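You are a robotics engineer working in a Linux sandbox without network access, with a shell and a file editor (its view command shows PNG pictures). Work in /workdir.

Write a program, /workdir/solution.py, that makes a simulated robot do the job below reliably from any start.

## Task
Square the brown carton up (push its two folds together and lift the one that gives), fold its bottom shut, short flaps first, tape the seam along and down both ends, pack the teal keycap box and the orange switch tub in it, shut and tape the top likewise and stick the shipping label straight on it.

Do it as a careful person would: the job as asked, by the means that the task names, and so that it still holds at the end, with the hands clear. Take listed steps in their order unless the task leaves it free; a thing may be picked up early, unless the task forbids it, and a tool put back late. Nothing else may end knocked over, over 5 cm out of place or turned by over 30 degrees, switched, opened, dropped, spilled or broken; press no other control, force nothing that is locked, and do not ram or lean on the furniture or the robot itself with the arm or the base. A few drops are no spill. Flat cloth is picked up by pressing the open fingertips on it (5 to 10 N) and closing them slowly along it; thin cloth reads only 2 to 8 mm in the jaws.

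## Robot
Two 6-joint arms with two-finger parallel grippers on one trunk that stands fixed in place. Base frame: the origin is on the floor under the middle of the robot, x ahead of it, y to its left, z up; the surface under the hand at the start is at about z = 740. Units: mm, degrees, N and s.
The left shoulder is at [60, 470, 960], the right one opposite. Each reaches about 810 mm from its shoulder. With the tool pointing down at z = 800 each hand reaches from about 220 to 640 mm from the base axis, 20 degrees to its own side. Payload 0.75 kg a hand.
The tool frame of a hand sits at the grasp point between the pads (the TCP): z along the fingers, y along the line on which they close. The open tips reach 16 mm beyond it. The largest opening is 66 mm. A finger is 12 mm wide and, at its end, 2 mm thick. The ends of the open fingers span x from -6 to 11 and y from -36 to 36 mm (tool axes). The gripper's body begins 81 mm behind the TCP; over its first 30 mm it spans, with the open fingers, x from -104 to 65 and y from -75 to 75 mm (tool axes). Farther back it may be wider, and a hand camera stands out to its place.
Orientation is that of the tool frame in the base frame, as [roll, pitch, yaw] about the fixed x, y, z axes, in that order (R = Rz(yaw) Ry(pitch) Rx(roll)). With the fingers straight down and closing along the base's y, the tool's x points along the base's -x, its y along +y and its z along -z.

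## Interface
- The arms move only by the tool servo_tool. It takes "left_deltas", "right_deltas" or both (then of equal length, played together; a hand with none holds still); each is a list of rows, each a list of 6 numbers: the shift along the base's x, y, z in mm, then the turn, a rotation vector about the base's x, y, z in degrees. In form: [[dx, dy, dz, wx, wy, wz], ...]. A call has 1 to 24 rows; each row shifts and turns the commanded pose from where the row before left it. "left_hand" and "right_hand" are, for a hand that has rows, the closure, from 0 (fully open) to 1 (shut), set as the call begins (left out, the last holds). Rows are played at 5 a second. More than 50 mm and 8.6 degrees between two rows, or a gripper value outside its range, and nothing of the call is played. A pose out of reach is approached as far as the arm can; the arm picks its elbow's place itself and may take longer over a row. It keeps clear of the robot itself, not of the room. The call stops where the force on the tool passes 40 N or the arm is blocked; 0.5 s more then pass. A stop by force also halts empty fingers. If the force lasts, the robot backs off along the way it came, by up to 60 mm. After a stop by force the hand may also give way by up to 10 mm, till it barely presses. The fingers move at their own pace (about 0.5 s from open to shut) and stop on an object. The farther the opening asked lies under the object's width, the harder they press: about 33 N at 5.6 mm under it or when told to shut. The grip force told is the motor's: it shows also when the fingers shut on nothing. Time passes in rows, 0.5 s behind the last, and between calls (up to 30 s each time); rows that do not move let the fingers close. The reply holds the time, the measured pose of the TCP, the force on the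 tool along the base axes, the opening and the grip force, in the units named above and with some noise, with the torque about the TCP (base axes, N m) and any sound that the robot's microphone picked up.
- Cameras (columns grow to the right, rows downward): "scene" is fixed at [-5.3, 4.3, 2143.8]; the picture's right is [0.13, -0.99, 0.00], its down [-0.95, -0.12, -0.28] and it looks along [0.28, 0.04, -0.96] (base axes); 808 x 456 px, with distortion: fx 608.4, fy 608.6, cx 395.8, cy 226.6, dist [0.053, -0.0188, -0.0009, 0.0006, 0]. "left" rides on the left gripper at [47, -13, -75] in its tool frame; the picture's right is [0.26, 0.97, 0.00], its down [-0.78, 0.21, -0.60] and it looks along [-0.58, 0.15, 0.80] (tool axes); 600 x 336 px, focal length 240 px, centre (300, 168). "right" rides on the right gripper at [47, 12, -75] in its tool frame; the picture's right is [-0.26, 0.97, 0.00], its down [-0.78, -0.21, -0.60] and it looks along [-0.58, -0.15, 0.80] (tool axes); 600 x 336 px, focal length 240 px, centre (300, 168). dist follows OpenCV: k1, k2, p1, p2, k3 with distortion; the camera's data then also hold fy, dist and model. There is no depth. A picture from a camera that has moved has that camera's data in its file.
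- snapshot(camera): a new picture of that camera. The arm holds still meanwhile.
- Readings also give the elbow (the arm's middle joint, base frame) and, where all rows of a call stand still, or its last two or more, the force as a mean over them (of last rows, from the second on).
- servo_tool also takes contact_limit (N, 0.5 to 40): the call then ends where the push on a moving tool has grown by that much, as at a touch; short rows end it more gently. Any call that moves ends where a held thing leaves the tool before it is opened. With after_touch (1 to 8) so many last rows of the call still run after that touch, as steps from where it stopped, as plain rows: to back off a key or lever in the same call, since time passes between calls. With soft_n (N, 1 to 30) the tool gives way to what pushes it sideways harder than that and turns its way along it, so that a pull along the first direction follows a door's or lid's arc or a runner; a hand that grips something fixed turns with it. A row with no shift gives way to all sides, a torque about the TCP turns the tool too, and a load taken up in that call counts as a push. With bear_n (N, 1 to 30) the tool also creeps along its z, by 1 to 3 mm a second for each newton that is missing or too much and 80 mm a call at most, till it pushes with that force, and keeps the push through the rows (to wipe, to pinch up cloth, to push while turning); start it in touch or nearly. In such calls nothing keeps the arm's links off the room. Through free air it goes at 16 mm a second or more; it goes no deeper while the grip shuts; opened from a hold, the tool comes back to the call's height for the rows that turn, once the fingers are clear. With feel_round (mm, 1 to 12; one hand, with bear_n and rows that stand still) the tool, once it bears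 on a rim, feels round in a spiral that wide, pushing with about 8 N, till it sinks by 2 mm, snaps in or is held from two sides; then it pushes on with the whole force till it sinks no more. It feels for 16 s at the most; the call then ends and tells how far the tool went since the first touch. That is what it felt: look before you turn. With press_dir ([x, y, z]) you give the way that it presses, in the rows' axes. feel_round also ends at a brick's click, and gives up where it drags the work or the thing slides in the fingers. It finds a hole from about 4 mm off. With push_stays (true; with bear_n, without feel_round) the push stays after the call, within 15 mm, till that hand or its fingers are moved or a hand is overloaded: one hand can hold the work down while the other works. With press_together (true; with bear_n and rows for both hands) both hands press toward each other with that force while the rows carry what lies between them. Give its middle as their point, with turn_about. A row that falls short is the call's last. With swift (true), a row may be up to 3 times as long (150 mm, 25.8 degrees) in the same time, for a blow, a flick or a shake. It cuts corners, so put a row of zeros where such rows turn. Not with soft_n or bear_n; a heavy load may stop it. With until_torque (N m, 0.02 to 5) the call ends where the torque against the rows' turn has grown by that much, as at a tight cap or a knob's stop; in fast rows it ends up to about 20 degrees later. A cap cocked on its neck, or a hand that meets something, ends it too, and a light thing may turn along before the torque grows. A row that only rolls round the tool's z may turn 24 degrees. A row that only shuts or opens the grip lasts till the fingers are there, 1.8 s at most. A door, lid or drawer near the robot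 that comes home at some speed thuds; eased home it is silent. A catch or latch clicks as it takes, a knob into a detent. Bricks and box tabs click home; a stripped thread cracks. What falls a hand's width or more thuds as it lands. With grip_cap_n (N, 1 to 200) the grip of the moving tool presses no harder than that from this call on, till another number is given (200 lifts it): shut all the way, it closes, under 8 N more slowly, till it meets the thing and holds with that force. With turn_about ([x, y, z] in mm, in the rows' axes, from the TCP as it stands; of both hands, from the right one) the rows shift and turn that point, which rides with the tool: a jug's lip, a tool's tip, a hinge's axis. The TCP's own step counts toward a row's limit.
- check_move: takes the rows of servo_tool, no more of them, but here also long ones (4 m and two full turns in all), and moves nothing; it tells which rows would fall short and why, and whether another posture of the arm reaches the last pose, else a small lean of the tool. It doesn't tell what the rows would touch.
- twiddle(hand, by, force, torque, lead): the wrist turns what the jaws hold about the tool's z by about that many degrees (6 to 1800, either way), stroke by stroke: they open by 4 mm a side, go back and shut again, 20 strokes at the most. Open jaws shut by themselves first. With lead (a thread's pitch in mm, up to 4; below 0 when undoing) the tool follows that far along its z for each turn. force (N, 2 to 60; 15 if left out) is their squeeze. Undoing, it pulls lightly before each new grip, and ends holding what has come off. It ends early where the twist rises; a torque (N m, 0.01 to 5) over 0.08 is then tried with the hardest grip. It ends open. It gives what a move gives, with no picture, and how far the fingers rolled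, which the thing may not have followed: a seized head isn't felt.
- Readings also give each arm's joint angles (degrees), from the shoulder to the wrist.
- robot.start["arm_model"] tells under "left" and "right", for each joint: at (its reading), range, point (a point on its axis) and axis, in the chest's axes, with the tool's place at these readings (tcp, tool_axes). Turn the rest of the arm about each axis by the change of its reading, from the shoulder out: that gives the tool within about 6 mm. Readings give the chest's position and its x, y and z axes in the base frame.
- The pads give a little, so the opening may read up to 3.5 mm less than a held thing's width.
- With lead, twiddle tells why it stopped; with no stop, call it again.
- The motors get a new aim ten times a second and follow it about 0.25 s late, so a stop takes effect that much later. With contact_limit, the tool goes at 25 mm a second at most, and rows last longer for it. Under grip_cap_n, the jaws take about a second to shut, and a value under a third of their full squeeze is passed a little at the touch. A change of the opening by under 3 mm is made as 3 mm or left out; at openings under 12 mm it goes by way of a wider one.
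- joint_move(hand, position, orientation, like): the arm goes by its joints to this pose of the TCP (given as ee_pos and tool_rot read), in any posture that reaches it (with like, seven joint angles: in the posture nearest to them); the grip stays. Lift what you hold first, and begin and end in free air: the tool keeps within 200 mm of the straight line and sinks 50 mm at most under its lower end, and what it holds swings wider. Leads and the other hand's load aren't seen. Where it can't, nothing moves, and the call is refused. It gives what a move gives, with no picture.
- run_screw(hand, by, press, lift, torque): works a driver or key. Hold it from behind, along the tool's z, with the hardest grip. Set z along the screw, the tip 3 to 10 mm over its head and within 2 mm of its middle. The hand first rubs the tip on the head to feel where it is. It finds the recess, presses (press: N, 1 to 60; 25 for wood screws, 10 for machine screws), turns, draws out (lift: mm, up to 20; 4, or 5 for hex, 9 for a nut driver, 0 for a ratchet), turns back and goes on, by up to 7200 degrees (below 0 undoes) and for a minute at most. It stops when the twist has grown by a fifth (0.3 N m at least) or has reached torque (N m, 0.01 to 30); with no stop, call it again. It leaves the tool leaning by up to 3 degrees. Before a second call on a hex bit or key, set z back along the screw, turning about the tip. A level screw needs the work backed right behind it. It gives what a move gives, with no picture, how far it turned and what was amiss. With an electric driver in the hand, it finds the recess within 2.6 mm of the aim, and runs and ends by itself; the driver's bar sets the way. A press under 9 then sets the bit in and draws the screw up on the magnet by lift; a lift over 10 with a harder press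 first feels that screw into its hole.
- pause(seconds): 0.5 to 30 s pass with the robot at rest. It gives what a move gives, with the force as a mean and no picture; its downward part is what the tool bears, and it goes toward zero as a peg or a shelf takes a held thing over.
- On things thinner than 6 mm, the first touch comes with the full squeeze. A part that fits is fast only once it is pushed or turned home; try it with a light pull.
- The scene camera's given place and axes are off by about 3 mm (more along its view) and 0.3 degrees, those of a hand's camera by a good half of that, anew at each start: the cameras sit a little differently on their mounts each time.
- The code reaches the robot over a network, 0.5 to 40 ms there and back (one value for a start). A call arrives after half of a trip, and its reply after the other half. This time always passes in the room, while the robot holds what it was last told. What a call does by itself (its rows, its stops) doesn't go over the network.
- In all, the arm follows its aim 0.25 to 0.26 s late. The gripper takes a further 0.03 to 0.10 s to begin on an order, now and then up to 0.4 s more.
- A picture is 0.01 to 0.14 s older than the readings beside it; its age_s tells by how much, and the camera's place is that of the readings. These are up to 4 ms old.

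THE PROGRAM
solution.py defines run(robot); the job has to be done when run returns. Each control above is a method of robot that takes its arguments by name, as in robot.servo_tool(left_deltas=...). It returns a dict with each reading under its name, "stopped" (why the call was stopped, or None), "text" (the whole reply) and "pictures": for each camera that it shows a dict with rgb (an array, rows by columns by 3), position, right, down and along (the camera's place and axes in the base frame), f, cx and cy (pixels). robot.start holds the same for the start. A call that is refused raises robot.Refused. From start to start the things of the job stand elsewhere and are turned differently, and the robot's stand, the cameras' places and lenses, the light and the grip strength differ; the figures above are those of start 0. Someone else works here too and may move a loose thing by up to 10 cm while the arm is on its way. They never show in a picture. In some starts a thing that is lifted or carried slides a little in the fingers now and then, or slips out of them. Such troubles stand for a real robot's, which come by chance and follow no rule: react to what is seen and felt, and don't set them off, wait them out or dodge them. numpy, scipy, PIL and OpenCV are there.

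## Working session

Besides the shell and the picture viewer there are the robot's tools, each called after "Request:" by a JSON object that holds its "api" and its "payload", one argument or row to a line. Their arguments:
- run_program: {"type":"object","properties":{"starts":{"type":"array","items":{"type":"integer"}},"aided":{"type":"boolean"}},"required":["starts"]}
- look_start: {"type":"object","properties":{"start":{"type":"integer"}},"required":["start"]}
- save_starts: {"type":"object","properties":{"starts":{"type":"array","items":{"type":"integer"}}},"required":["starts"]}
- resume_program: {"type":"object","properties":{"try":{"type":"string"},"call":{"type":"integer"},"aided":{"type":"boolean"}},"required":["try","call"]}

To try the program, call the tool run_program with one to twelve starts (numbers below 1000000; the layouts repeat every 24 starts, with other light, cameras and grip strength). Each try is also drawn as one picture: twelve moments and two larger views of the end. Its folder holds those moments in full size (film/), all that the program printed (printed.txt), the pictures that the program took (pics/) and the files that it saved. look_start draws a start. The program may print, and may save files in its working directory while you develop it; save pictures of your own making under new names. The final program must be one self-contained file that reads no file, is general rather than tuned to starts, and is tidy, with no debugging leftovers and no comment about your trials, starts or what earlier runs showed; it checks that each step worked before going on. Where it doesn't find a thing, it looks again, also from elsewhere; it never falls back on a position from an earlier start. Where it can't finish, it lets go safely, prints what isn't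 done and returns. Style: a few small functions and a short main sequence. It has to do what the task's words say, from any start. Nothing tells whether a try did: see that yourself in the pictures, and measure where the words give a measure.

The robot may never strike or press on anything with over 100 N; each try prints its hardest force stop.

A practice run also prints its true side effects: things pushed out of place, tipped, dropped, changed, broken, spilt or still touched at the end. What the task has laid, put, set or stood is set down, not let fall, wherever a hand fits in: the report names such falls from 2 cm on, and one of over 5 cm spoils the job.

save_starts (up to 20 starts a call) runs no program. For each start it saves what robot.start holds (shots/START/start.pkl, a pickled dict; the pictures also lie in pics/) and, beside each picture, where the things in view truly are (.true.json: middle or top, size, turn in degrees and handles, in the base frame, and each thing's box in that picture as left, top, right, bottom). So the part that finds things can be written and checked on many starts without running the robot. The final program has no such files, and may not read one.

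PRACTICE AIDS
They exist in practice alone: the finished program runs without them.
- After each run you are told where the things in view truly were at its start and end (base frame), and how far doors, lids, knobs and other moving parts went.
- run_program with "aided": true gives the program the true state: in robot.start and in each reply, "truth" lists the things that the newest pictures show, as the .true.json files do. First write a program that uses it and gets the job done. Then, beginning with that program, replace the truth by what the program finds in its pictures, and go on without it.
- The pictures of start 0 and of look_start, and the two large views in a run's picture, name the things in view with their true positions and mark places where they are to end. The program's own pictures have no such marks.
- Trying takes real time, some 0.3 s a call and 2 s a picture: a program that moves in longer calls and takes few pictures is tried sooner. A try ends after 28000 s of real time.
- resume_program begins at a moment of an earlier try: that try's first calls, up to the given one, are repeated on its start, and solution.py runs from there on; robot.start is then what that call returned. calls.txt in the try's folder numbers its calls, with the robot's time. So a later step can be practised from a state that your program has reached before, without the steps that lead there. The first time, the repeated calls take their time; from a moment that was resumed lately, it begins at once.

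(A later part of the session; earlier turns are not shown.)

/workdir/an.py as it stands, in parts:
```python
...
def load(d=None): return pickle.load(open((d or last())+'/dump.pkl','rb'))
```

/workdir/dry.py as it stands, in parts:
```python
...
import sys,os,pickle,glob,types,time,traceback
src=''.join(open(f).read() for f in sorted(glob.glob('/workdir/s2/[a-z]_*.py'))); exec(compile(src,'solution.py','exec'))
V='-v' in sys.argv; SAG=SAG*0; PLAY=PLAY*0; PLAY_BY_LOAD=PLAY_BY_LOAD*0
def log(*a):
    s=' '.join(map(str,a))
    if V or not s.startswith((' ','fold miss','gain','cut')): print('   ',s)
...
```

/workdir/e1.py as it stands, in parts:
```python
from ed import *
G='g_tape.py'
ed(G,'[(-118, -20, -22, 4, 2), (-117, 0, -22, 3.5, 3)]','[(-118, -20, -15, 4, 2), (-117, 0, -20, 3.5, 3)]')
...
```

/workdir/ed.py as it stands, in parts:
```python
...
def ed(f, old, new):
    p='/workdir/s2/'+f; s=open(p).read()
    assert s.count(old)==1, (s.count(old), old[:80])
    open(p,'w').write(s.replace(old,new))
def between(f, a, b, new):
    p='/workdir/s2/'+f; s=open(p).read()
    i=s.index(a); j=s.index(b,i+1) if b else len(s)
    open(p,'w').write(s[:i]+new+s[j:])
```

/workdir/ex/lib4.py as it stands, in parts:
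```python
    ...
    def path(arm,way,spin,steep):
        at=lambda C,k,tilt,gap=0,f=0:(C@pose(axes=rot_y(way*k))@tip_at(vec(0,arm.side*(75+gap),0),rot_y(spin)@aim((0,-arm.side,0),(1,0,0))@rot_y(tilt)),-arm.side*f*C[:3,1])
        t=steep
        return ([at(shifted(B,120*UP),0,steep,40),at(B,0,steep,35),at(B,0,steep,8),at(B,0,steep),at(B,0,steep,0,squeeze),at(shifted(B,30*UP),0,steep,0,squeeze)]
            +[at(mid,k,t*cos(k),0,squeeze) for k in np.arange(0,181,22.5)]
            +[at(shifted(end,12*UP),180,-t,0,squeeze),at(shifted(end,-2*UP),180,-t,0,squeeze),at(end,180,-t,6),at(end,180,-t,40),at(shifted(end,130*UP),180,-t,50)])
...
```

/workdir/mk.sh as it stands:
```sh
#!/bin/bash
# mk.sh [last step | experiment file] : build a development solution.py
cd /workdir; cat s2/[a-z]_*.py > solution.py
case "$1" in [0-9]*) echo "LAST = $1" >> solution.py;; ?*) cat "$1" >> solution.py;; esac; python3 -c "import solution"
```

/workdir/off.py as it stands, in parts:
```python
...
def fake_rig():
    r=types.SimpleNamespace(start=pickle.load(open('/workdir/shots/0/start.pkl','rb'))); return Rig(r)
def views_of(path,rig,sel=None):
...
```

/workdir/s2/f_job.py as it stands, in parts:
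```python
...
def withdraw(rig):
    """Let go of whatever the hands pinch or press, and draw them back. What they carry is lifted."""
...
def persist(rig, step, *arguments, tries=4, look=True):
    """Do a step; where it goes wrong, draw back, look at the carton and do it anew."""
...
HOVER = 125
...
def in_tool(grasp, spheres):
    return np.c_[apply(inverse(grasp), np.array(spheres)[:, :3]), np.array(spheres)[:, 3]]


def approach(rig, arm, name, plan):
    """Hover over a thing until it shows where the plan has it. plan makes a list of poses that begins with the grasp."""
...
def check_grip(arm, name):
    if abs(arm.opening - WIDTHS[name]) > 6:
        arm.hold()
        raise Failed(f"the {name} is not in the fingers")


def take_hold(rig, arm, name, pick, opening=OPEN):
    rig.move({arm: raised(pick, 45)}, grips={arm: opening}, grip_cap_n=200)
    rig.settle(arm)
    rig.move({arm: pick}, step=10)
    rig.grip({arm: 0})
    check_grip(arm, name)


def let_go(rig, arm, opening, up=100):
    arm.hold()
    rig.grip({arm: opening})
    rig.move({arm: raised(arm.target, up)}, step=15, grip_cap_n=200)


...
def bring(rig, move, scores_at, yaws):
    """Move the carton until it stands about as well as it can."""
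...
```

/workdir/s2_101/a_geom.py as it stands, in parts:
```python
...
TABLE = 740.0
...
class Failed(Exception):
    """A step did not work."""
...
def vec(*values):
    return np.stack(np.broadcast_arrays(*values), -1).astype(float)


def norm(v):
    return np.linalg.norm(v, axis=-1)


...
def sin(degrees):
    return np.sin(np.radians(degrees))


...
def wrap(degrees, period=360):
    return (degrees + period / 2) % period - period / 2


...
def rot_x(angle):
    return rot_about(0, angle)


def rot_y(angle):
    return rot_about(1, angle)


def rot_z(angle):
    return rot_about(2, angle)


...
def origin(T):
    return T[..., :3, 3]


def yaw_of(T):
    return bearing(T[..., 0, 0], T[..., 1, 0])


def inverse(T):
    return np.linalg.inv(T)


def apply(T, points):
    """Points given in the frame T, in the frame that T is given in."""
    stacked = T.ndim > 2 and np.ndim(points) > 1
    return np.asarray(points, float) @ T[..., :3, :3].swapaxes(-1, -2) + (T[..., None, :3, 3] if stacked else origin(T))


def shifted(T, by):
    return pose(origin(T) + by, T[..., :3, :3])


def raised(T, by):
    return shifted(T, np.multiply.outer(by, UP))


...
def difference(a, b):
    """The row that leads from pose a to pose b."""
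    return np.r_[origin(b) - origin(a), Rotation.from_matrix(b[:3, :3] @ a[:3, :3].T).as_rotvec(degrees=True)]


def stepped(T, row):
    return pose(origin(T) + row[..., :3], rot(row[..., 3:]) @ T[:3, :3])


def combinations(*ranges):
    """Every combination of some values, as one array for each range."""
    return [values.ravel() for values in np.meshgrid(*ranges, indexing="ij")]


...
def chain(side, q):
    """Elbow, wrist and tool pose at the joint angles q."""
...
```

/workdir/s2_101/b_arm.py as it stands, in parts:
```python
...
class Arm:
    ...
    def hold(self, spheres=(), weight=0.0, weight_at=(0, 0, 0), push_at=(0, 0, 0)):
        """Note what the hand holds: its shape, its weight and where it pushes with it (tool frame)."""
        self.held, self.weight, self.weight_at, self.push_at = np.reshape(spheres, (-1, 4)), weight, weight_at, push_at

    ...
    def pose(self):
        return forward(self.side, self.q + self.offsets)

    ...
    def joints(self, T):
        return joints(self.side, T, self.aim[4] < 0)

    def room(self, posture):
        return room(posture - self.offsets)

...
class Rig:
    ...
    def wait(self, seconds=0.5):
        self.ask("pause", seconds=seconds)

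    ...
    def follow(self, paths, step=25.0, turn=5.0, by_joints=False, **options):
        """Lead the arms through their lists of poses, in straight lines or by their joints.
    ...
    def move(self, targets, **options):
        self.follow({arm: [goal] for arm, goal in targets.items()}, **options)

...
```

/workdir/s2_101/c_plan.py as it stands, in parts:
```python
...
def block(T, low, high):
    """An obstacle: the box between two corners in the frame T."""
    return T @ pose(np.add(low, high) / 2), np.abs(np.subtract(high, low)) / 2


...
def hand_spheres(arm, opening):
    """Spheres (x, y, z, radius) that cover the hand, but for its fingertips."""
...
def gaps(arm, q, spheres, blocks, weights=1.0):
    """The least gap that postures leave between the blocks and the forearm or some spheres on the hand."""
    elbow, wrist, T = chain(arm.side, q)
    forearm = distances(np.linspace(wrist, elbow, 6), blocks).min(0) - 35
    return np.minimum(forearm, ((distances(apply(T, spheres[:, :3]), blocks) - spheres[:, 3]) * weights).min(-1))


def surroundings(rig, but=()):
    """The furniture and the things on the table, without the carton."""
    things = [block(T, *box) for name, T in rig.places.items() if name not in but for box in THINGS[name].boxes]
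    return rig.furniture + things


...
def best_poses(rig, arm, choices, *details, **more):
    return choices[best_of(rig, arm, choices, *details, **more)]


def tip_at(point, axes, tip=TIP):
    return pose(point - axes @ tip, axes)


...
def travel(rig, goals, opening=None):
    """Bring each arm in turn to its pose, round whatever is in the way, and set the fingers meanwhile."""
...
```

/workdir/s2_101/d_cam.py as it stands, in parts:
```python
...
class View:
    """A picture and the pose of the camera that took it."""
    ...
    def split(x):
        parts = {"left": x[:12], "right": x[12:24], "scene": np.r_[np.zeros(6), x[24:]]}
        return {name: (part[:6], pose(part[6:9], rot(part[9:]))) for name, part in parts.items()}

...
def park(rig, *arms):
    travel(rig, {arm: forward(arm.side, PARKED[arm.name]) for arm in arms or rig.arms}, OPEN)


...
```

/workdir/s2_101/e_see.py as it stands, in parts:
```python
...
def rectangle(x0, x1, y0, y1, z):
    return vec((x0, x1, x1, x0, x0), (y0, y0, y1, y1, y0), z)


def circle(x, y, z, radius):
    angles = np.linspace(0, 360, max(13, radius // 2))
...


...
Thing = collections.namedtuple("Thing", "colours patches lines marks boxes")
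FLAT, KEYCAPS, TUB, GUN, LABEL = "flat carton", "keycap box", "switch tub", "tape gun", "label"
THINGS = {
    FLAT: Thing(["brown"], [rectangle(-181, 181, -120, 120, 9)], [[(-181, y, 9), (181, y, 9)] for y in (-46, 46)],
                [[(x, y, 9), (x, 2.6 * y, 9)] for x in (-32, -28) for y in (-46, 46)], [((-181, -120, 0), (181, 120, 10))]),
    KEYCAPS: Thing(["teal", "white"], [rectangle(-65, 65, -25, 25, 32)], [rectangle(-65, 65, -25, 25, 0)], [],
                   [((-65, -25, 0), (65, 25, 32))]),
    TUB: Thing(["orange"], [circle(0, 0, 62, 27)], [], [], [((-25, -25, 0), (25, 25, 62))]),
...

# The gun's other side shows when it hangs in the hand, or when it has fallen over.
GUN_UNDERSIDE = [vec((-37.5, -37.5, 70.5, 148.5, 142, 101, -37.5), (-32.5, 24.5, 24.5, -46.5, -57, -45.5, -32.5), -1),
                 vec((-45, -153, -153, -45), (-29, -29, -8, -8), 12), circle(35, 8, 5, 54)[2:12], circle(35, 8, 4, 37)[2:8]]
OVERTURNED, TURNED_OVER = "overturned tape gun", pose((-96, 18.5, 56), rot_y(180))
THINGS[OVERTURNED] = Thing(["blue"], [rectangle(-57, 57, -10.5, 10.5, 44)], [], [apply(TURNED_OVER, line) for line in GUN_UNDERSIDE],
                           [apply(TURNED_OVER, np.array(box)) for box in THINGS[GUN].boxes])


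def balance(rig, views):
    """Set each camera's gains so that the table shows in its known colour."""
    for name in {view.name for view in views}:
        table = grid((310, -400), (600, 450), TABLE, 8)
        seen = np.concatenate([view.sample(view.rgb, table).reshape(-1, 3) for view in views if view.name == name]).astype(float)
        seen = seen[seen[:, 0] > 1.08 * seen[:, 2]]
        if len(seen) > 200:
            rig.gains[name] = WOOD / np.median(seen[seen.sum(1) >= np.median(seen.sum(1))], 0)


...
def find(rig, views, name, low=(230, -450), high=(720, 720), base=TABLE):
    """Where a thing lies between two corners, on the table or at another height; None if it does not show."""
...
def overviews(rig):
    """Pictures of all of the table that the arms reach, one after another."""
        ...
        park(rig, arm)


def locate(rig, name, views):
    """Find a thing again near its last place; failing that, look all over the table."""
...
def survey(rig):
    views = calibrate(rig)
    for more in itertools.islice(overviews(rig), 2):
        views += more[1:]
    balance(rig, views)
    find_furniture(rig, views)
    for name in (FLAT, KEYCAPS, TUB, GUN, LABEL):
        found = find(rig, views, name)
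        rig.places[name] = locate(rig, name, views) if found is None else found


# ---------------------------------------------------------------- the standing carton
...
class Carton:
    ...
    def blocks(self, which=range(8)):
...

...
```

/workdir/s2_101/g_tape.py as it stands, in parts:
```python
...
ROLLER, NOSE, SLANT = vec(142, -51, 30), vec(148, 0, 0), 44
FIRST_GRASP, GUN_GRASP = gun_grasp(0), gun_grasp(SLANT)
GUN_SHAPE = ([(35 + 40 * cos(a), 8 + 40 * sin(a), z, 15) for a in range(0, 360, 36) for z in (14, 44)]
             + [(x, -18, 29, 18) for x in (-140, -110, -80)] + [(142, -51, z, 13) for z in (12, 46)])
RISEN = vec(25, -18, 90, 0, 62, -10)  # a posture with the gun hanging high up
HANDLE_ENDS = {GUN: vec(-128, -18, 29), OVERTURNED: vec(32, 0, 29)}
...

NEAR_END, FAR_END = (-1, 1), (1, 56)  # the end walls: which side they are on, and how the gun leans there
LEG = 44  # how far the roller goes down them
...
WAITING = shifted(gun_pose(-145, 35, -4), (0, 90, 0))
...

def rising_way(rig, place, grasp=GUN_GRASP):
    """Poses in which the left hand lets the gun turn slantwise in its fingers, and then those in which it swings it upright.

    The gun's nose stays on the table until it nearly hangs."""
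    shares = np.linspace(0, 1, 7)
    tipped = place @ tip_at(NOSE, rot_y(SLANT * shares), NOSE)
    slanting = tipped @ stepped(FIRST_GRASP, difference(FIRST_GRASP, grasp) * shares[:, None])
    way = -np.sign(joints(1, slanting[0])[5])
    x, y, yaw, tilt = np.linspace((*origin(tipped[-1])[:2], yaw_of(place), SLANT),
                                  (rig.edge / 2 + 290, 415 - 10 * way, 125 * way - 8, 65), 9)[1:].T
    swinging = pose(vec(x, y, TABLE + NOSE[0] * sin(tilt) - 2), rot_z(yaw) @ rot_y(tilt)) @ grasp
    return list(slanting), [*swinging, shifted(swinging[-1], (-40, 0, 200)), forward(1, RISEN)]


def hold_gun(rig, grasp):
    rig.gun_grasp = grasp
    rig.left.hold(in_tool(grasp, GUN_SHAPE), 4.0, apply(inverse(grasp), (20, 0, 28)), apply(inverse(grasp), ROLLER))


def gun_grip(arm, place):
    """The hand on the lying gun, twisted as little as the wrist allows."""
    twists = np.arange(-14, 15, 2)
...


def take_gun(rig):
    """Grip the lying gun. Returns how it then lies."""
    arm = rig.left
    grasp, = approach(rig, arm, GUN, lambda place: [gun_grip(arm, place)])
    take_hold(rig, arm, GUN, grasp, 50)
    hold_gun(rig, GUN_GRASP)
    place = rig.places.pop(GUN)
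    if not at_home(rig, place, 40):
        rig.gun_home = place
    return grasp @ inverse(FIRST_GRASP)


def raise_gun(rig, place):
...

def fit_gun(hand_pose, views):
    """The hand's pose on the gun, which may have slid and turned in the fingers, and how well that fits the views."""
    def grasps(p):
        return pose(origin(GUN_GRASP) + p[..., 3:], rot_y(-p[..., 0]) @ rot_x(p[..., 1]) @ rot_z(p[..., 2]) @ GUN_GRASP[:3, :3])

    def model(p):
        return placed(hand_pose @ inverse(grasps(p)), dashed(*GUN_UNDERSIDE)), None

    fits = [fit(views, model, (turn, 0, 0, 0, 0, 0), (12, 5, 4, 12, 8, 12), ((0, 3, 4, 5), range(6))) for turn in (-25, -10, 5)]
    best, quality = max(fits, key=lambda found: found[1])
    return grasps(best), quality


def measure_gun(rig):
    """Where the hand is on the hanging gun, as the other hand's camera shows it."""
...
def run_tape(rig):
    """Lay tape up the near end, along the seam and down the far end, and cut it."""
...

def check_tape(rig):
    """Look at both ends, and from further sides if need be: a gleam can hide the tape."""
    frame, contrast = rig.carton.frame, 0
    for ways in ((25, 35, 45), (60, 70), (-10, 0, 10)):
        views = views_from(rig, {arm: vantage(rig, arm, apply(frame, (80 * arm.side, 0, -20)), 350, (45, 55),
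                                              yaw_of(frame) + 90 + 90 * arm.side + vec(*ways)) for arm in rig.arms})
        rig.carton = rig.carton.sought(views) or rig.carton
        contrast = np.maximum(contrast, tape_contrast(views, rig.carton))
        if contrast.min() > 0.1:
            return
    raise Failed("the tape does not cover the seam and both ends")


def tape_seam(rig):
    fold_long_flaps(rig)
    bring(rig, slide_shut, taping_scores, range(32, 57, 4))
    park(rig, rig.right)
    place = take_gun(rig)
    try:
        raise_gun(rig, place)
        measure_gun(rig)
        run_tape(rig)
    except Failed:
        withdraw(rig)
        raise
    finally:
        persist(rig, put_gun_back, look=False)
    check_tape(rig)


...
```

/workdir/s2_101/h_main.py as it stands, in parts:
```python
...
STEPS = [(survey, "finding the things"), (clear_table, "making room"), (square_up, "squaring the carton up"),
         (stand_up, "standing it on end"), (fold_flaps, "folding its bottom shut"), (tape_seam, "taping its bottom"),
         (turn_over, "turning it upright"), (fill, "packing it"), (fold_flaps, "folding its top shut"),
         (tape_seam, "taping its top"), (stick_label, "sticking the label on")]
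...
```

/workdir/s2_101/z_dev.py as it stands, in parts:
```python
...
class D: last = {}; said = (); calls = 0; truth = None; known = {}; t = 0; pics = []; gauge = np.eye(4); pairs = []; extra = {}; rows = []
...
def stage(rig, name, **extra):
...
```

```bash
cd /workdir; cat > /tmp/e.py <<'E'
import sys; sys.path.insert(0,'/workdir')
from ed import *
between('e_see.py', "# The gun's other side shows", 'def balance(', '''# A gun that has fallen may stand on its roll and the end of its handle. Its place is then that of the handle.
ON_EDGE, EDGEWISE = "upended tape gun", pose((94, -29, 49), rot_y(-21) @ rot_x(-90))
THINGS[ON_EDGE] = Thing(["blue"], [rectangle(-52, 52, -17, 17, 44)], [],
                        [apply(EDGEWISE, circle(35, 8, z, radius)) for z, radius in ((5, 54), (55, 54), (55, 37))],
                        [((-60, -17, 0), (50, 17, 60)), ((55, -30, 0), (230, 30, 150))])


''')
between('g_tape.py', 'RISEN = vec(', 'NEAR_END, FAR_END', '''GUN_UNDERSIDE = [vec((-37.5, -37.5, 70.5, 148.5, 142, 101, -37.5), (-32.5, 24.5, 24.5, -46.5, -57, -45.5, -32.5), -1),
                 vec((-45, -153, -153, -45), (-29, -29, -8, -8), 12), circle(35, 8, 5, 54)[2:12], circle(35, 8, 4, 37)[2:8]]
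HANDLES = {GUN: pose((-96, -18, 0)), ON_EDGE: np.eye(4)}

''')
between('g_tape.py', 'def rising_way(', 'def hold_gun(', '''def elbow_room(rig):
    """A point of the table round which the gun can be turned."""
    return vec(rig.edge / 2 + 290, 415, TABLE)


def rising_way(rig, grip, grasp=GUN_GRASP):
    """From a grip on the lying gun: poses in which it turns slantwise in the fingers, and those in which it swings upright.

    The gun's nose stays on the table until it nearly hangs."""
    shares = np.linspace(0, 1, 7)
    tipped = grip @ inverse(FIRST_GRASP) @ tip_at(NOSE, rot_y(SLANT * shares), NOSE)
    slanting = tipped @ stepped(FIRST_GRASP, difference(FIRST_GRASP, grasp) * shares[:, None])
    way = -np.sign(joints(1, grip)[5])
    end = vec(*elbow_room(rig)[:2] - (0, 10 * way), 125 * way - 8, 65)
    x, y, yaw, tilt = np.linspace((*origin(tipped[-1])[:2], end[2] + wrap(yaw_of(tipped[0]) - end[2]), SLANT), end, 9)[1:].T
    swinging = pose(vec(x, y, TABLE + NOSE[0] * sin(tilt) - 2), rot_z(yaw) @ rot_y(tilt)) @ grasp
    return list(slanting), [*swinging, pose((*end[:2], TABLE + 200), rot_z(end[2]) @ rot_y(78)) @ grasp]


''')
between('g_tape.py', 'def take_gun(', 'def fit_gun(', '''def raise_gun(rig):
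    arm = rig.left
    grip, = approach(rig, arm, GUN, lambda place: [gun_grip(arm, place)])
    take_hold(rig, arm, GUN, grip, 50)
    hold_gun(rig, GUN_GRASP)
    del rig.places[GUN]
    slanting, swinging = rising_way(rig, grip)
    rig.follow({arm: slanting}, step=10, grip_cap_n=6)
    rig.move({arm: arm.target}, grip_cap_n=200)
    rig.follow({arm: swinging}, step=20, turn=5, batch=12)
    check_grip(arm, GUN)


def lower_gun(rig):
    arm, way = rig.left, np.concatenate(rising_way(rig, gun_grip(rig.left, rig.gun_home), rig.gun_grasp))[::-1]
    misses = [norm(difference(arm.pose, T) * (1, 1, 1, 3, 3, 3)) for T in way]
    if min(misses) > 90:
        travel(rig, {arm: way[0]})
    rig.follow({arm: list(way[np.argmin(misses) * (min(misses) <= 90):])}, step=15, turn=4, batch=12, grip_cap_n=200)
    let_go(rig, arm, 50)


def seek_gun(rig):
    """Find the gun, and tell whether it lies or stands on edge."""
    views, rig.places = [], {name: place for name, place in rig.places.items() if name not in HANDLES}
    for name, more in itertools.chain(((GUN, more) for more in overviews(rig)), [(ON_EDGE, [])]):
        views += more
        found = find(rig, views, name, (200, -150))
        if found is not None:
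            rig.places[name] = found
            return name
    raise Failed("the tape gun is not to be seen")


def gun_can_rise(rig):
    arm = rig.left
    q = arm.joints(np.concatenate(rising_way(rig, gun_grip(arm, rig.places[GUN]))))
    spheres = np.r_[hand_spheres(arm, 50), in_tool(GUN_GRASP, GUN_SHAPE)]
    log('can rise', arm.room(q).min().round(), gaps(arm, q, spheres, surroundings(rig, [GUN])[1:] + rig.carton.blocks()).round())  # DEV
    return arm.room(q).min() > 0 and gaps(arm, q, spheres, surroundings(rig, [GUN])[1:] + rig.carton.blocks()).min() > -5


def tug_gun(rig, name):
    """Draw the stray gun by its handle to where there is room. If it stands on edge, tip it over there."""
    arm = rig.left
    x, lean, tilt, spin = combinations((25, -25), (0, -18, 18, -32, 32), (0, -20, 20, -40, 40), (0, 180))
    grasps = HANDLES[name] @ pose(vec(x, 0, 32), rot_x(lean) @ rot_y(180 + tilt) @ rot_z(spin))
    tipping = tip_at(vec(0, -25, 0), rot_x(vec(0, 25, 50) * (name == ON_EDGE)), vec(0, -25, 0))

    def plan(place):
        drawn = shifted(place, elbow_room(rig) - apply(place @ HANDLES[name], (70, 0, 0)))
        choices = np.array([place, raised(place, HOVER), *(drawn @ tipping)]) @ grasps[:, None]
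        around = rig.carton.blocks() + [block(place, *box) for box in THINGS[name].boxes[1:]]
        return best_poses(rig, arm, choices, [around] * 2, 56, [name], cost=np.abs(lean) / 3 + np.abs(tilt) / 10)

    pick, _, *way = approach(rig, arm, name, plan)
    rig.follow({arm: [raised(pick, 45), pick]}, step=10, grips={arm: 56})
    rig.grip({arm: 0})
    del rig.places[name]
    rig.follow({arm: way}, step=12, turn=4, batch=12)
    withdraw(rig)


def fetch_gun(rig):
    """Lift the gun until it hangs, from wherever it is."""
    for _ in range(4):
        name = seek_gun(rig)
        if name == GUN and gun_can_rise(rig):
            return raise_gun(rig)
        tug_gun(rig, name)
    raise Failed("the tape gun lies where it cannot be lifted")


def put_gun_back(rig):
    """Lay the tape gun where it was at first. If it has slipped out of the fingers, fetch it."""
    park(rig, rig.right)
    for _ in range(3):
        if len(rig.left.held):
            lower_gun(rig)
        if seek_gun(rig) == GUN and norm(difference(rig.gun_home, rig.places[GUN]) * (1, 1, 1, 2, 2, 2)) < 40:
            return
        fetch_gun(rig)
    raise Failed("the tape gun does not go back to its place")


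''')
between('g_tape.py', '    place = take_gun(rig)\n    try:', '    check_tape(rig)\n', '''    try:
        fetch_gun(rig)
        measure_gun(rig)
        run_tape(rig)
    except Failed:
        withdraw(rig)
        raise
    finally:
        with contextlib.suppress(Failed):
            persist(rig, put_gun_back, look=False)
''')
ed('e_see.py', "        rig.places[name] = locate(rig, name, views) if found is None else found\n", "        rig.places[name] = locate(rig, name, views) if found is None else found\n    rig.gun_home = rig.places[GUN]\n")
E
python3 /tmp/e.py; ./mk.sh; cat > t_e.py <<'E'
from off import *
def find_note(rig,name,match,guess,found,quality): print('  ',name,'m%.2f q%.2f'%(match,quality),origin(found)[:2].round(),round(yaw_of(found)))
for s,idx in ((13,range(63,71)),(21,range(55,63))):
    d='runs/101_start%d'%s; rig=fake_rig()
    st=pickle.load(open(sorted(glob.glob(d+'/state_*.pkl'),key=lambda f:float(f[:-4].split('_')[-1]))[-1],'rb')); rig.gains=st['rig']['gains']; print(s,st['known']['blue tape gun']['handles'],st['known']['blue tape gun']['yaw'])
    V=views_of(d,rig,list(idx))
    for name in (GUN,ON_EDGE): find(rig,V,name,(200,-150)); find(rig,V[:2],name,(200,-150))
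E
python3 t_e.py; sed -n 1,60p dry.py
```

```text
13 [[260.0, 97.0, 772.0]] 30.0
21 [[268.0, 90.0, 772.0]] 36.0
# dry run of the job on a kinematic stand-in: dry.py [-v] starts...
import sys,os,pickle,glob,types,time,traceback
src=''.join(open(f).read() for f in sorted(glob.glob('/workdir/s2/[a-z]_*.py'))); exec(compile(src,'solution.py','exec'))
V='-v' in sys.argv; SAG=SAG*0; PLAY=PLAY*0; PLAY_BY_LOAD=PLAY_BY_LOAD*0
def log(*a):
    s=' '.join(map(str,a))
    if V or not s.startswith((' ','fold miss','gain','cut')): print('   ',s)
class Fake:
    Refused=ZeroDivisionError
    def __init__(s): s.start=pickle.load(open('/workdir/shots/0/start.pkl','rb')); s.worst={}
    def reply(s):
        r=dict(stopped=None,text='heard: rip snap\n')
        for a in s.rig.arms:
            T=s.T[a.name]; r[a.name+'_ee_pos']=origin(T); r[a.name+'_tool_rot']=Rotation.from_matrix(T[:3,:3]).as_euler('xyz',True); r[a.name+'_grip_width']=max(s.o[a.name],2.4)
            r[a.name+'_joint angles']=[0]*5+[a.aim[4],0]
        return r
    def pause(s,**k): return s.reply()
    def joint_move(s,hand,position,orientation,like): s.T[hand]=pose(position,Rotation.from_euler('xyz',orientation,True).as_matrix()); r=s.reply(); r[hand+'_joint angles'][5]=like[5]; return r
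    def servo_tool(s,**k):
        D.calls+=1; P={}
        for a in s.rig.arms:
            s.o[a.name]=OPEN*(1-k[a.name+'_hand']) if a.name+'_hand' in k else s.o[a.name]; P[a]=[]
            for row in k.get(a.name+'_deltas',[]): s.T[a.name]=stepped(s.T[a.name],np.array(row)); P[a].append(s.T[a.name])
        r=s.reply()
        for a in s.rig.arms: a.read(r)
        for a,Ts in P.items():
            if not Ts: continue
            q=a.joints(np.array(Ts)); sp=np.r_[hand_spheres(a,s.o[a.name])[16:],a.held]
            sets={'furn%d'%i:[b] for i,b in enumerate(s.rig.furniture)}; sets.update({n:[block(T,*b) for b in THINGS[n].boxes] for n,T in s.rig.places.items()})
            sets['arm']=arm_blocks(s.rig.other(a))
            for n,B in sets.items():
                g=gaps(a,q[-1:] if n=='arm' else q,sp,B).min()
                if g<3 and not (n=='furn0' and len(a.held)): key=(where2(),a.name[0],n); s.worst[key]=min(s.worst.get(key,99),round(g))
            if room(q).min()<2: s.worst[(where2(),a.name[0],'room')]=round(room(q).min())
        return r
def where2():
    f=inspect.currentframe().f_back.f_back
    while f.f_code.co_name in SKIP: f=f.f_back
    return f.f_code.co_name
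def note(*a): pass
def stage(*a,**k): pass
tape_note=find_note=check_grip=note
def check_tape(rig): rig.carton.flaps[:]=90
carton_note=note
def votes(*a): return np.ones(99)
def label_on_carton(rig):
    D.lab=not getattr(D,"lab",0); return None if D.lab else raised(rig.carton.frame@LABEL_GOALS[0],-77)
gun_note=note
def fit(v,m,g,*a): return np.array(g,float)*0,1
def fit_gun(*a): return GUN_GRASP,1
def View(*a): return None
def find(rig,views,name,*a,**k): return rig.places.get(name, rig.gun_home)
def _fitted(self,*a): return self,1
Carton.fitted=_fitted
def dry(s):
    fake=Fake(); rig=fake.rig=Rig(fake); fs=sorted(glob.glob('/workdir/lay/%d.pkl'%s)); rig.__dict__.update(pickle.load(open(fs[-1],'rb')))
    rig.furniture=rig.furniture[:4]+[block(pose(shoulder(arm.side)), (-55, -55, -130), (55, 55, 45)) for arm in rig.arms]
    fake.T={a.name:forward(a.side,PARKED[a.name]) for a in rig.arms}; fake.o={a.name:66 for a in rig.arms}
    for a in rig.arms: a.aim=PARKED[a.name]; a.read(fake.reply()); a.command=a.reading
    D.calls=0; t=time.time(); print('start',s,'edge',rig.edge)
```

```bash
cd /workdir; sed -i 's/^for s,idx in/import off; off.find_note=find_note\nfor s,idx in/' t_e.py; python3 t_e.py; sed -i "s/    D.calls=0; t=time.time(); print('start'/    rig.gun_home=rig.places[GUN]; D.calls=0; t=time.time(); print('start'/" dry.py; (LAST=6 python3 dry.py 0 1 2 3 4 5 6 7 8 9 10 > /tmp/d1.txt 2>&1 & LAST=6 python3 dry.py 11 12 13 14 15 16 17 18 19 21 22 > /tmp/d2.txt 2>&1; wait); cat /tmp/d1.txt /tmp/d2.txt | grep "^start\|can rise\|calls\|TROUBLE\|route\|Error" | sed -E 's/edge.*//; s/\. +/ /g; s/calls.*cpu [0-9]+//' | tr -s ' ' | tr '\n' ' ' | sed 's/start/\n/g' | cut -c1-260
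```

```text
13 [[260.0, 97.0, 772.0]] 30.0
   tape gun m0.36 q0.11 [341. 142.] 34
   tape gun m0.36 q0.09 [335. 142.] 20
   upended tape gun m0.80 q0.33 [253.  95.] 30
   upended tape gun m0.86 q0.24 [253.  95.] 30
21 [[268.0, 90.0, 772.0]] 36.0
   tape gun m0.35 q0.05 [450. 724.] -169
   tape gun m0.35 q0.05 [450. 724.] -169
   upended tape gun m0.82 q0.38 [266.  93.] 32
   upended tape gun m0.89 q0.28 [266.  93.] 32

 0   can rise 9.0 [ 77 75 65 47 32 23 11 26 46 71 89 89 95 106 122 89.]   
 1   can rise 6.0 [ 54 53 52 49 36 26 15 25 41 63 73 74 81 93 110 77.]   
 2   can rise 5.0 [81 81 80 78 76 74 71 70 73 80 86 80 80 86 98 65.]   
 3   can rise 5.0 [ 53 52 50 47 44 40 35 42 53 67 76 78 86 99 118 85.]   
 4   can rise 5.0 [ 37 35 33 31 27 22 17 27 41 56 66 71 82 97 118 85.]   
 5   can rise 6.0 [ 94 94 91 75 61 49 38 68 109 137 146 163 157 120 94 113.]   
 6   can rise 5.0 [ 77 77 76 74 72 70 60 85 122 132 142 160 152 118 94 113.]   
 7   can rise 5.0 [ 96 95 94 92 90 88 85 84 87 94 101 95 95 102 114 81.]   
 8   can rise 18.0 [106 87 69 53 40 31 21 48 80 115 130 139 152 169 157 157.]   
 9   can rise 5.0 [ 94 93 92 90 88 85 82 82 86 94 102 97 98 105 118 85.]   
 10   can rise 5.0 [ 86 87 87 87 88 87 75 101 112 109 114 128 148 152 126 145.]   
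 11   can rise 5.0 [ 70 69 67 65 62 59 54 59 67 78 86 86 91 102 118 85.]   
 12   can rise 5.0 [119 102 85 69 55 44 32 73 122 142 143 148 164 152 122 141.]   
 13   can rise 5.0 [ 66 65 63 61 58 54 50 55 64 76 84 84 90 101 118 85.]  set_down/l/flat carton:-11 carry/r/flat carton:2 push_folds/l/tape gun:-1 stand_up/r/label:-3 
 14   can rise 6.0 [ 70 69 67 63 59 53 47 61 79 97 108 117 131 150 159 141.]   
 15   can rise 6.0 [ 94 93 92 90 87 84 81 82 87 95 102 98 100 108 122 89.]   
 16   can rise 6.0 [ 77 76 72 55 41 31 19 31 48 71 95 95 101 113 130 97.]   
 17   can rise 12.0 [ 94 94 76 59 45 34 22 62 112 149 166 190 197 154 120 139.]   
 18   can rise 6.0 [ 82 80 61 43 29 19 9 33 62 96 130 143 160 182 155 171.]   
 19   can rise 5.0 [ 89 88 87 85 83 80 76 78 83 91 98 94 96 104 118 85.]   
 21   can rise 25.0 [ 90 82 64 47 35 27 19 39 63 72 74 80 90 102 118 85.]  set_down/l/flat carton:-11 carry/r/flat carton:2 w 
 22   can rise 5.0 [ 86 87 88 80 66 55 43 81 98 90 90 98 111 129 118 137.]   
```

```bash
cd /workdir; cat > ex/drop.py <<'E'
def gun_truth(rig, tag):
    View(rig); View(rig, rig.left)
    k = [v for n, v in D.known.items() if 'gun' in n]
    log('GUN', tag, [(v.get('centre'), v.get('yaw'), v.get('tilt')) for v in k], 'home', origin(rig.gun_home).round(), round(yaw_of(rig.gun_home)))
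def experiment(rig):
    for D.step in range(D.step + 1, 5):
        persist(rig, STEPS[D.step], tries=TRIES); stage(rig, STEPS[D.step].__name__)
    bring(rig, slide_shut, taping_scores, range(32, 57, 4))
    arm = rig.left
    for k in range(4):
        park(rig, rig.right)
        persist(rig, fetch_gun, look=False, tries=2)
        way = np.concatenate(rising_way(rig, gun_grip(arm, rig.gun_home)))[::-1]
        if k == 1: rig.follow({arm: list(way[:3])})
        if k == 2: rig.follow({arm: list(way[:6])})
        if k == 3: travel(rig, {arm: rig.carton.frame @ WAITING @ GUN_GRASP}); travel(rig, {arm: shifted(way[0], (0, -80, 60))})
        log('drop at', origin(arm.pose).round())
        arm.hold(); rig.grip({arm: 50}); rig.wait(2)
        withdraw(rig); park(rig, arm); gun_truth(rig, 'fell')
        stage(rig, 'fell')
        persist(rig, put_gun_back, look=False, tries=3); gun_truth(rig, 'back')
E
./mk.sh ex/drop.py
```

```text
(no output)
```

Request:
{"api": "run_program", "payload": {
  "starts": [22,10,20,23],
  "aided": true
}}

```text
start 22: the program ran to its end; ended at 954 s after 828 calls; force stops 0; side effects: none; picture: runs/103_start22/film.png
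truly, at the start (base frame, mm): teal keycap box middle [348.0, -174.0, 756.0], turned -177.0 degrees; brown carton inside top [407.0, 190.0, 818.0], turned -3.0 degrees; orange switch tub middle [312.0, 53.0, 771.0], turned -82.0 degrees; shipping label middle [550.0, -112.0, 815.0], turned -56.0 degrees; brown carton left top flap middle [382.0, 310.0, 748.0], turned to 0.0 degrees (shut 90.0, open 0.0); brown carton front top flap middle [413.0, 313.0, 742.0], turned to 0.0 degrees (shut 90.0, open 0.0); brown carton left wall middle [379.0, 231.0, 748.0], turned to 2.0 degrees (shut 90.0, open 0.0); brown carton back top flap middle [562.0, 306.0, 751.0], turned to 0.0 degrees (shut 90.0, open 0.0); label feeder middle [577.0, -93.0, 777.0], turned -56.0 degrees; brown carton left bottom flap middle [375.0, 151.0, 748.0], turned to 0.0 degrees (shut 90.0, open 0.0); brown carton front bottom flap middle [405.0, 145.0, 742.0], turned to 0.0 degrees (shut 90.0, open 0.0); blue tape gun middle [490.0, 500.0, 769.0], turned 0.0 degrees; brown carton back wall middle [559.0, 223.0, 751.0], turned to 178.0 degrees (shut 90.0, open 0.0); brown carton back bottom flap middle [555.0, 139.0, 751.0], turned to 0.0 degrees (shut 90.0, open 0.0); carton leaflet middle [796.0, 203.0, 873.0], turned -94.0 degrees
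truly, at the end (base frame, mm): teal keycap box middle [362.0, -185.0, 765.0], turned -175.0 degrees; brown carton inside top [407.0, 190.0, 818.0], turned -3.0 degrees; orange switch tub middle [312.0, 53.0, 771.0], turned -82.0 degrees; shipping label middle [550.0, -112.0, 815.0], turned -56.0 degrees; label feeder middle [577.0, -93.0, 777.0], turned -56.0 degrees; brown carton left bottom flap middle [375.0, 151.0, 748.0], turned to 0.0 degrees (shut 90.0, open 0.0); brown carton front bottom flap middle [405.0, 145.0, 742.0], turned to 0.0 degrees (shut 90.0, open 0.0); brown carton back bottom flap middle [555.0, 139.0, 751.0], turned to 0.0 degrees (shut 90.0, open 0.0)
truly, parts that move: brown carton left top flap turns from 90 (shut) to 0 (open) degrees: 0 at the start, 0 to 0 on the way, 0 at the end; brown carton front top flap turns from 90 (shut) to 0 (open) degrees: 0 at the start, 0 to 0 on the way, 0 at the end; brown carton left wall turns from 90 (shut) to 0 (open) degrees: 2 at the start, 2 to 2 on the way, 2 at the end; brown carton back top flap turns from 90 (shut) to 0 (open) degrees: 0 at the start, 0 to 0 on the way, 0 at the end; brown carton left bottom flap turns from 90 (shut) to 0 (open) degrees: 0 at the start, 0 to 0 on the way, 0 at the end; brown carton front bottom flap turns from 90 (shut) to 0 (open) degrees: 0 at the start, 0 to 0 on the way, 0 at the end; brown carton back wall turns from 90 (shut) to 0 (open) degrees: 178 at the start, 178 to 178 on the way, 178 at the end; brown carton back bottom flap turns from 90 (shut) to 0 (open) degrees: 0 at the start, 0 to 0 on the way, 0 at the end
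the keycap box is not in the fingers: trying again
the keycap box is not in the fingers: trying again
the keycap box does not stay in one place: trying again
the keycap box does not stay in one place: trying again
the keycap box does not stay in one place: trying again
the keycap box does not stay in one place: trying again
the keycap box does not stay in one place: trying again
the keycap box does not stay in one place: trying again
the keycap box does not stay in one place: trying again
the keycap box does not stay in one place: trying again
the keycap box is not in the fingers: trying again
the keycap box is not in the fingers: trying again
the keycap box is not in the fingers: trying again
the keycap box does not stay in one place: trying again
the keycap box does not stay in one place: trying again

start 10: the program ran to its end; ended at 1133 s after 762 calls; force stops 0; side effects: none; picture: runs/103_start10/film.png
truly, at the start (base frame, mm): teal keycap box middle [337.0, -155.0, 756.0], turned -174.0 degrees; brown carton inside top [455.0, 277.0, 818.0], turned 8.0 degrees; orange switch tub middle [354.0, 69.0, 771.0], turned -106.0 degrees; shipping label middle [569.0, 70.0, 815.0], turned -71.0 degrees; brown carton left top flap middle [409.0, 392.0, 748.0], turned to 0.0 degrees (shut 90.0, open 0.0); brown carton front top flap middle [439.0, 400.0, 742.0], turned to 0.1 degrees (shut 90.0, open 0.0); label feeder middle [600.0, 81.0, 777.0], turned -71.0 degrees; brown carton left wall middle [420.0, 313.0, 748.0], turned to 2.0 degrees (shut 90.0, open 0.0); brown carton left bottom flap middle [431.0, 233.0, 748.0], turned to 0.0 degrees (shut 90.0, open 0.0); blue tape gun middle [467.0, 554.0, 769.0], turned 2.0 degrees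; brown carton front bottom flap middle [461.0, 234.0, 742.0], turned to 0.0 degrees (shut 90.0, open 0.0); brown carton back top flap middle [587.0, 420.0, 751.0], turned to 0.0 degrees (shut 90.0, open 0.0); brown carton back wall middle [599.0, 337.0, 751.0], turned to 178.0 degrees (shut 90.0, open 0.0); brown carton back bottom flap middle [610.0, 254.0, 751.0], turned to 0.0 degrees (shut 90.0, open 0.0)
truly, at the end (base frame, mm): brown carton middle [327.0, 93.0, 861.0], turned -137.0 degrees; teal keycap box middle [357.0, -339.0, 756.0], turned 178.0 degrees; brown carton inside top [379.0, 36.0, 901.0], turned -137.0 degrees; orange switch tub middle [562.0, -330.0, 771.0], turned -145.0 degrees; shipping label middle [569.0, 70.0, 815.0], turned -71.0 degrees; sticker roll middle [366.0, -450.0, 752.0], turned 90.0 degrees; blue tape gun middle [471.0, 422.0, 789.0], turned -153.0 degrees; brown carton front bottom flap middle [347.0, 71.0, 931.0], turned to 51.0 degrees (shut 90.0, open 0.0); teal t-shirt middle [550.0, -705.0, 742.0], its own corners (two of the hem, then the upper outer ends) [[281.0, -536.0, 742.0], [300.0, -900.0, 743.0], [691.0, -972.0, 743.0], [662.0, -424.0, 743.0]], the middle of its top edge [774.0, -693.0, 742.0], 100% lying open
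truly, parts that move: brown carton left top flap turns from 90 (shut) to 0 (open) degrees: 0 at the start, 0 to 0.6 on the way, 0.2 at the end; brown carton front top flap turns from 90 (shut) to 0 (open) degrees: 0.1 at the start, -1.5 to 3.5 on the way, 0.9 at the end; brown carton left wall turns from 90 (shut) to 0 (open) degrees: 2 at the start, 2 to 90.5 on the way, 89.7 at the end; brown carton left bottom flap turns from 90 (shut) to 0 (open) degrees: 0 at the start, 0 to 109.6 on the way, 87.2 at the end; brown carton front bottom flap turns from 90 (shut) to 0 (open) degrees: 0 at the start, -5.8 to 90.3 on the way, 51 at the end; brown carton back top flap turns from 90 (shut) to 0 (open) degrees: 0 at the start, -2.4 to 0.6 on the way, -0.5 at the end; brown carton back wall turns from 90 (shut) to 0 (open) degrees: 178 at the start, 89.5 to 178 on the way, 90.3 at the end; brown carton back bottom flap turns from 90 (shut) to 0 (open) degrees: 0 at the start, -0.8 to 90.3 on the way, 46.2 at the end
the tape gun is not to be seen: trying again
the tape gun is not to be seen: trying again

start 20: the program ran to its end; ended at 759 s after 535 calls; force stops 0; side effects: none; picture: runs/103_start20/film.png
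truly, at the start (base frame, mm): teal keycap box middle [423.0, -168.0, 756.0], turned 127.0 degrees; brown carton inside top [456.0, 270.0, 818.0], turned -90.0 degrees; orange switch tub middle [459.0, -53.0, 771.0], turned -77.0 degrees; shipping label middle [604.0, -105.0, 815.0], turned -90.0 degrees; brown carton left bottom flap middle [416.0, 300.0, 748.0], turned to 0.0 degrees (shut 90.0, open 0.0); brown carton front bottom flap middle [412.0, 270.0, 742.0], turned to 0.0 degrees (shut 90.0, open 0.0); brown carton left wall middle [496.0, 300.0, 748.0], turned to 2.0 degrees (shut 90.0, open 0.0); brown carton back bottom flap middle [412.0, 120.0, 751.0], turned to 0.0 degrees (shut 90.0, open 0.0); brown carton back wall middle [496.0, 120.0, 751.0], turned to 178.0 degrees (shut 90.0, open 0.0); brown carton left top flap middle [576.0, 300.0, 748.0], turned to 0.0 degrees (shut 90.0, open 0.0); brown carton front top flap middle [580.0, 270.0, 742.0], turned to 0.0 degrees (shut 90.0, open 0.0); blue tape gun middle [480.0, 489.0, 769.0], turned 10.0 degrees; brown carton back top flap middle [580.0, 120.0, 751.0], turned to 0.0 degrees (shut 90.0, open 0.0)
truly, at the end (base frame, mm): brown carton middle [341.0, 92.0, 861.0], turned -136.0 degrees; teal keycap box middle [419.0, -342.0, 756.0], turned 0.0 degrees; brown carton inside top [394.0, 36.0, 901.0], turned -136.0 degrees; orange switch tub middle [580.0, -341.0, 771.0], turned -109.0 degrees; shipping label middle [604.0, -105.0, 815.0], turned -90.0 degrees; brown carton front bottom flap middle [361.0, 70.0, 931.0], turned to 50.4 degrees (shut 90.0, open 0.0); blue tape gun middle [371.0, 402.0, 767.0], turned 65.0 degrees; brown carton left bottom flap middle [443.0, 83.0, 905.0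], turned to 87.1 degrees (shut 90.0, open 0.0); brown carton back bottom flap middle [427.0, 0.0, 934.0], turned to 46.1 degrees (shut 90.0, open 0.0); brown carton right bottom flap middle [344.0, -12.0, 905.0], turned to 86.8 degrees (shut 90.0, open 0.0); brown carton back wall middle [446.0, -20.0, 861.0], turned to 90.3 degrees (shut 90.0, open 0.0); brown carton right wall middle [316.0, -38.0, 861.0], turned to 89.7 degrees (shut 90.0, open 0.0); sticker roll middle [416.0, -500.0, 752.0], turned 90.0 degrees; brown carton right top flap middle [316.0, -38.0, 782.0], turned to 0.0 degrees (shut 90.0, open 0.0)
truly, parts that move: brown carton left bottom flap turns from 90 (shut) to 0 (open) degrees: 0 at the start, 0 to 109.9 on the way, 87.1 at the end; brown carton front bottom flap turns from 90 (shut) to 0 (open) degrees: 0 at the start, -5.4 to 90.3 on the way, 50.4 at the end; brown carton left wall turns from 90 (shut) to 0 (open) degrees: 2 at the start, 2 to 91 on the way, 89.7 at the end; brown carton back bottom flap turns from 90 (shut) to 0 (open) degrees: 0 at the start, -0.7 to 90.3 on the way, 46.1 at the end; brown carton back wall turns from 90 (shut) to 0 (open) degrees: 178 at the start, 89 to 178 on the way, 90.3 at the end; brown carton left top flap turns from 90 (shut) to 0 (open) degrees: 0 at the start, 0 to 0 on the way, -0 at the end; brown carton front top flap turns from 90 (shut) to 0 (open) degrees: 0 at the start, -1.5 to 2.7 on the way, 1.2 at the end; brown carton back top flap turns from 90 (shut) to 0 (open) degrees: 0 at the start, -2.6 to 1.3 on the way, -0.6 at the end
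the keycap box does not stay in one place: trying again
the upended tape gun does not stay in one place: trying again
the upended tape gun does not stay in one place: trying again

start 23: the program ran to its end; ended at 990 s after 650 calls; force stops 0; side effects: none; picture: runs/103_start23/film.png
truly, at the start (base frame, mm): teal keycap box middle [342.0, -166.0, 756.0], turned -14.0 degrees; brown carton inside top [507.0, 315.0, 818.0], turned -99.0 degrees; orange switch tub middle [433.0, 7.0, 771.0], turned 118.0 degrees; shipping label middle [617.0, -42.0, 815.0], turned -88.0 degrees; brown carton left bottom flap middle [471.0, 351.0, 748.0], turned to 0.0 degrees (shut 90.0, open 0.0); brown carton front bottom flap middle [463.0, 321.0, 742.0], turned to 0.0 degrees (shut 90.0, open 0.0); brown carton left wall middle [550.0, 339.0, 748.0], turned to 2.0 degrees (shut 90.0, open 0.0); brown carton back bottom flap middle [441.0, 173.0, 751.0], turned to 0.0 degrees (shut 90.0, open 0.0); blue tape gun middle [481.0, 548.0, 769.0], turned 8.0 degrees; brown carton back wall middle [524.0, 161.0, 751.0], turned to 178.0 degrees (shut 90.0, open 0.0); brown carton left top flap middle [629.0, 327.0, 748.0], turned to 0.0 degrees (shut 90.0, open 0.0); brown carton front top flap middle [629.0, 297.0, 742.0], turned to 0.0 degrees (shut 90.0, open 0.0); brown carton back top flap middle [606.0, 148.0, 751.0], turned to 0.0 degrees (shut 90.0, open 0.0)
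truly, at the end (base frame, mm): teal keycap box middle [367.0, -338.0, 756.0], turned -1.0 degrees; brown carton inside top [392.0, 36.0, 901.0], turned -138.0 degrees; orange switch tub middle [527.0, -339.0, 771.0], turned 84.0 degrees; shipping label middle [617.0, -42.0, 815.0], turned -88.0 degrees; blue tape gun middle [490.0, 538.0, 769.0], turned -4.0 degrees; sticker roll middle [366.0, -450.0, 752.0], turned 90.0 degrees
truly, parts that move: brown carton left bottom flap turns from 90 (shut) to 0 (open) degrees: 0 at the start, 0 to 112.9 on the way, 87.2 at the end; brown carton front bottom flap turns from 90 (shut) to 0 (open) degrees: 0 at the start, -4.5 to 90.3 on the way, 50.9 at the end; brown carton left wall turns from 90 (shut) to 0 (open) degrees: 2 at the start, 2 to 92.4 on the way, 89.7 at the end; brown carton back bottom flap turns from 90 (shut) to 0 (open) degrees: 0 at the start, -1.1 to 90.3 on the way, 46.6 at the end; brown carton back wall turns from 90 (shut) to 0 (open) degrees: 178 at the start, 87.6 to 178 on the way, 90.3 at the end; brown carton left top flap turns from 90 (shut) to 0 (open) degrees: 0 at the start, -0.1 to 0.5 on the way, -0.1 at the end; brown carton front top flap turns from 90 (shut) to 0 (open) degrees: 0 at the start, -1.8 to 2.7 on the way, 1 at the end; brown carton back top flap turns from 90 (shut) to 0 (open) degrees: 0 at the start, -2.8 to 1.3 on the way, -0.5 at the end
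```

```bash
cd /workdir; grep -v "^ " runs/103_start22/log.txt | head -32 | cut -c1-170; grep -v "^ " runs/103_start20/log.txt | grep -i "keycap\|furn" | cut -c1-150; grep -v "^ " runs/101_start13/log.txt | grep -i "keycap\|furn" | cut -c1-150
```

```text
furniture 246.0 640.0 706.0
find flat carton m0.78 q0.25 [481 224] -3 err [-2.8 -1.2] -0.5
find keycap box m0.64 q0.30 [ 349 -173] -177 err [-1.4 -0.3] -1.0
find switch tub m0.74 q0.41 [312  49] -10 err [ 3.4 -0.3] 0.0
find tape gun m0.74 q0.33 [485 502] -1 err [-5.   2.4] -1.1
find label m0.89 q0.54 [ 549 -111] 33 err [0.4 0.9] -0.1 gauge [-0.3 -4.3  0.5] res [1.4 1.3 2.3 2.1 0.9]
== STAGE survey call 69 t 110 cpu 21 grip 0.1 MB 343
find keycap box m0.56 q0.22 [ 362 -172] -176 err [-13.7  -1.8] 0.3
MOVED teal keycap box ([348.0, -174.0, 756.0], 71) [360.0, -202.0, 756.0] #74 take_hold:1154 [array([-37, 623, 287], dtype=int32), array([18,  0, 60], dtype=int32)]
TROUBLE set_aside the keycap box is not in the fingers #79 [('take_hold', 1158), ('check_grip', 1150)]
find keycap box m0.64 q0.10 [ 377 -196] -176 err [-10.7   5.1] -0.7
find keycap box m0.87 q0.15 [ 374 -186] -174 err [-8.9 -4.4] 1.4
find keycap box m0.59 q0.15 [ 374 -184] -177 err [-8.3 -6.6] -2.4
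TROUBLE set_aside the keycap box is not in the fingers #117 [('take_hold', 1158), ('check_grip', 1150)]
find keycap box m0.60 q0.13 [ 372 -177] -175 err [-8.3 -5.8] -1.6
find keycap box m0.85 q0.14 [ 385 -174] -171 err [-20.9  -6.8] 1.7
find keycap box m0.57 q0.13 [ 385 -175] -175 err [-21.   -6.1] -1.6
find keycap box m0.85 q0.16 [ 373 -176] -171 err [-9.  -6.6] 1.9
find keycap box m0.60 q0.13 [ 374 -177] -176 err [-9.3 -5.4] -2.8
find keycap box m0.84 q0.16 [ 373 -176] -171 err [-8.8 -6.6] 2.0
find keycap box m0.60 q0.11 [ 372 -182] 176 err [-6.8 -0.2] -10.2
find keycap box m0.84 q0.15 [ 374 -175] -171 err [-10.   -7.2] 1.8
TROUBLE set_aside the keycap box does not stay in one place #225 [('set_aside', 1250), ('carry', 1205)]
find keycap box m0.60 q0.10 [ 372 -181] 174 err [-7.6 -1.6] -11.6
find keycap box m0.84 q0.15 [ 374 -177] -171 err [-9.7 -5.4] 1.7
find keycap box m0.59 q0.11 [ 371 -182] 175 err [-5.8 -0.4] -11.1
find keycap box m0.84 q0.15 [ 373 -176] -171 err [-9.  -6.3] 1.9
find keycap box m0.59 q0.09 [ 389 -183] 175 err [-24.3   2.1] -11.0
find keycap box m0.86 q0.15 [ 374 -175] -171 err [-9.6 -7.7] 1.5
find keycap box m0.60 q0.11 [ 390 -189] -178 err [-24.2   8.5] -5.5
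find keycap box m0.85 q0.16 [ 373 -176] -171 err [-8.8 -6.2] 1.7
TROUBLE set_aside the keycap box does not stay in one place #333 [('set_aside', 1250), ('carry', 1205)]
furniture 290.0 648.0 774.0
find keycap box m0.64 q0.34 [ 414 -166] -53 err [6.2 5.6] -1.0
find keycap box m0.65 q0.19 [ 402 -151] -52 err [19.4  0.7] -0.2
find keycap box m0.61 q0.22 [ 415 -167] -52 err [-1.6  0.4] 0.7
find keycap box m0.63 q0.19 [ 401 -149] -52 err [21.7  0.5] -0.1
find keycap box m0.61 q0.21 [ 413 -165] -52 err [0.9 0.4] 0.2
TROUBLE set_aside the keycap box does not stay in one place #85 [('set_aside', 1250), ('carry', 1205)]
find keycap box m0.63 q0.23 [ 413 -167] -54 err [-0.6  1.3] -1.9
furniture 194.0 640.0 678.0
find keycap box m0.63 q0.28 [ 333 -137] -82 err [-0.1 -3.2] 0.7
find keycap box m0.65 q0.30 [ 336 -138] -83 err [2.  1.4] -0.5
MOVED teal keycap box ([337.0, -137.0, 756.0], 71) [275.0, -125.0, 756.0] #74 take_hold:1154 [array([-26, 584, 289], dtype=int32), array([  3, -55,  5
TROUBLE set_aside the keycap box is not in the fingers #79 [('take_hold', 1158), ('check_grip', 1150)]
find keycap box m0.68 q0.31 [ 261 -124] -81 err [ 2.2 -1.1] 0.9
find keycap box m0.56 q0.19 [ 276 -122] -75 err [ 1.6 13.8] 6.4
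MOVED teal keycap box ([265.0, -122.0, 756.0], 96) [291.0, -106.0, 756.0] #97 take_hold:1157 [array([ 37, 570, 360], dtype=int32), array([ 6, 10, 31],
TROUBLE set_aside the keycap box is not in the fingers #97 [('take_hold', 1158), ('check_grip', 1150)]
find keycap box m0.59 q0.33 [ 290 -115] -82 err [ 3.9 -0.1] -1.1
find keycap box m0.65 q0.25 [ 289 -115] -80 err [ 4.  -0.8] 0.5
```

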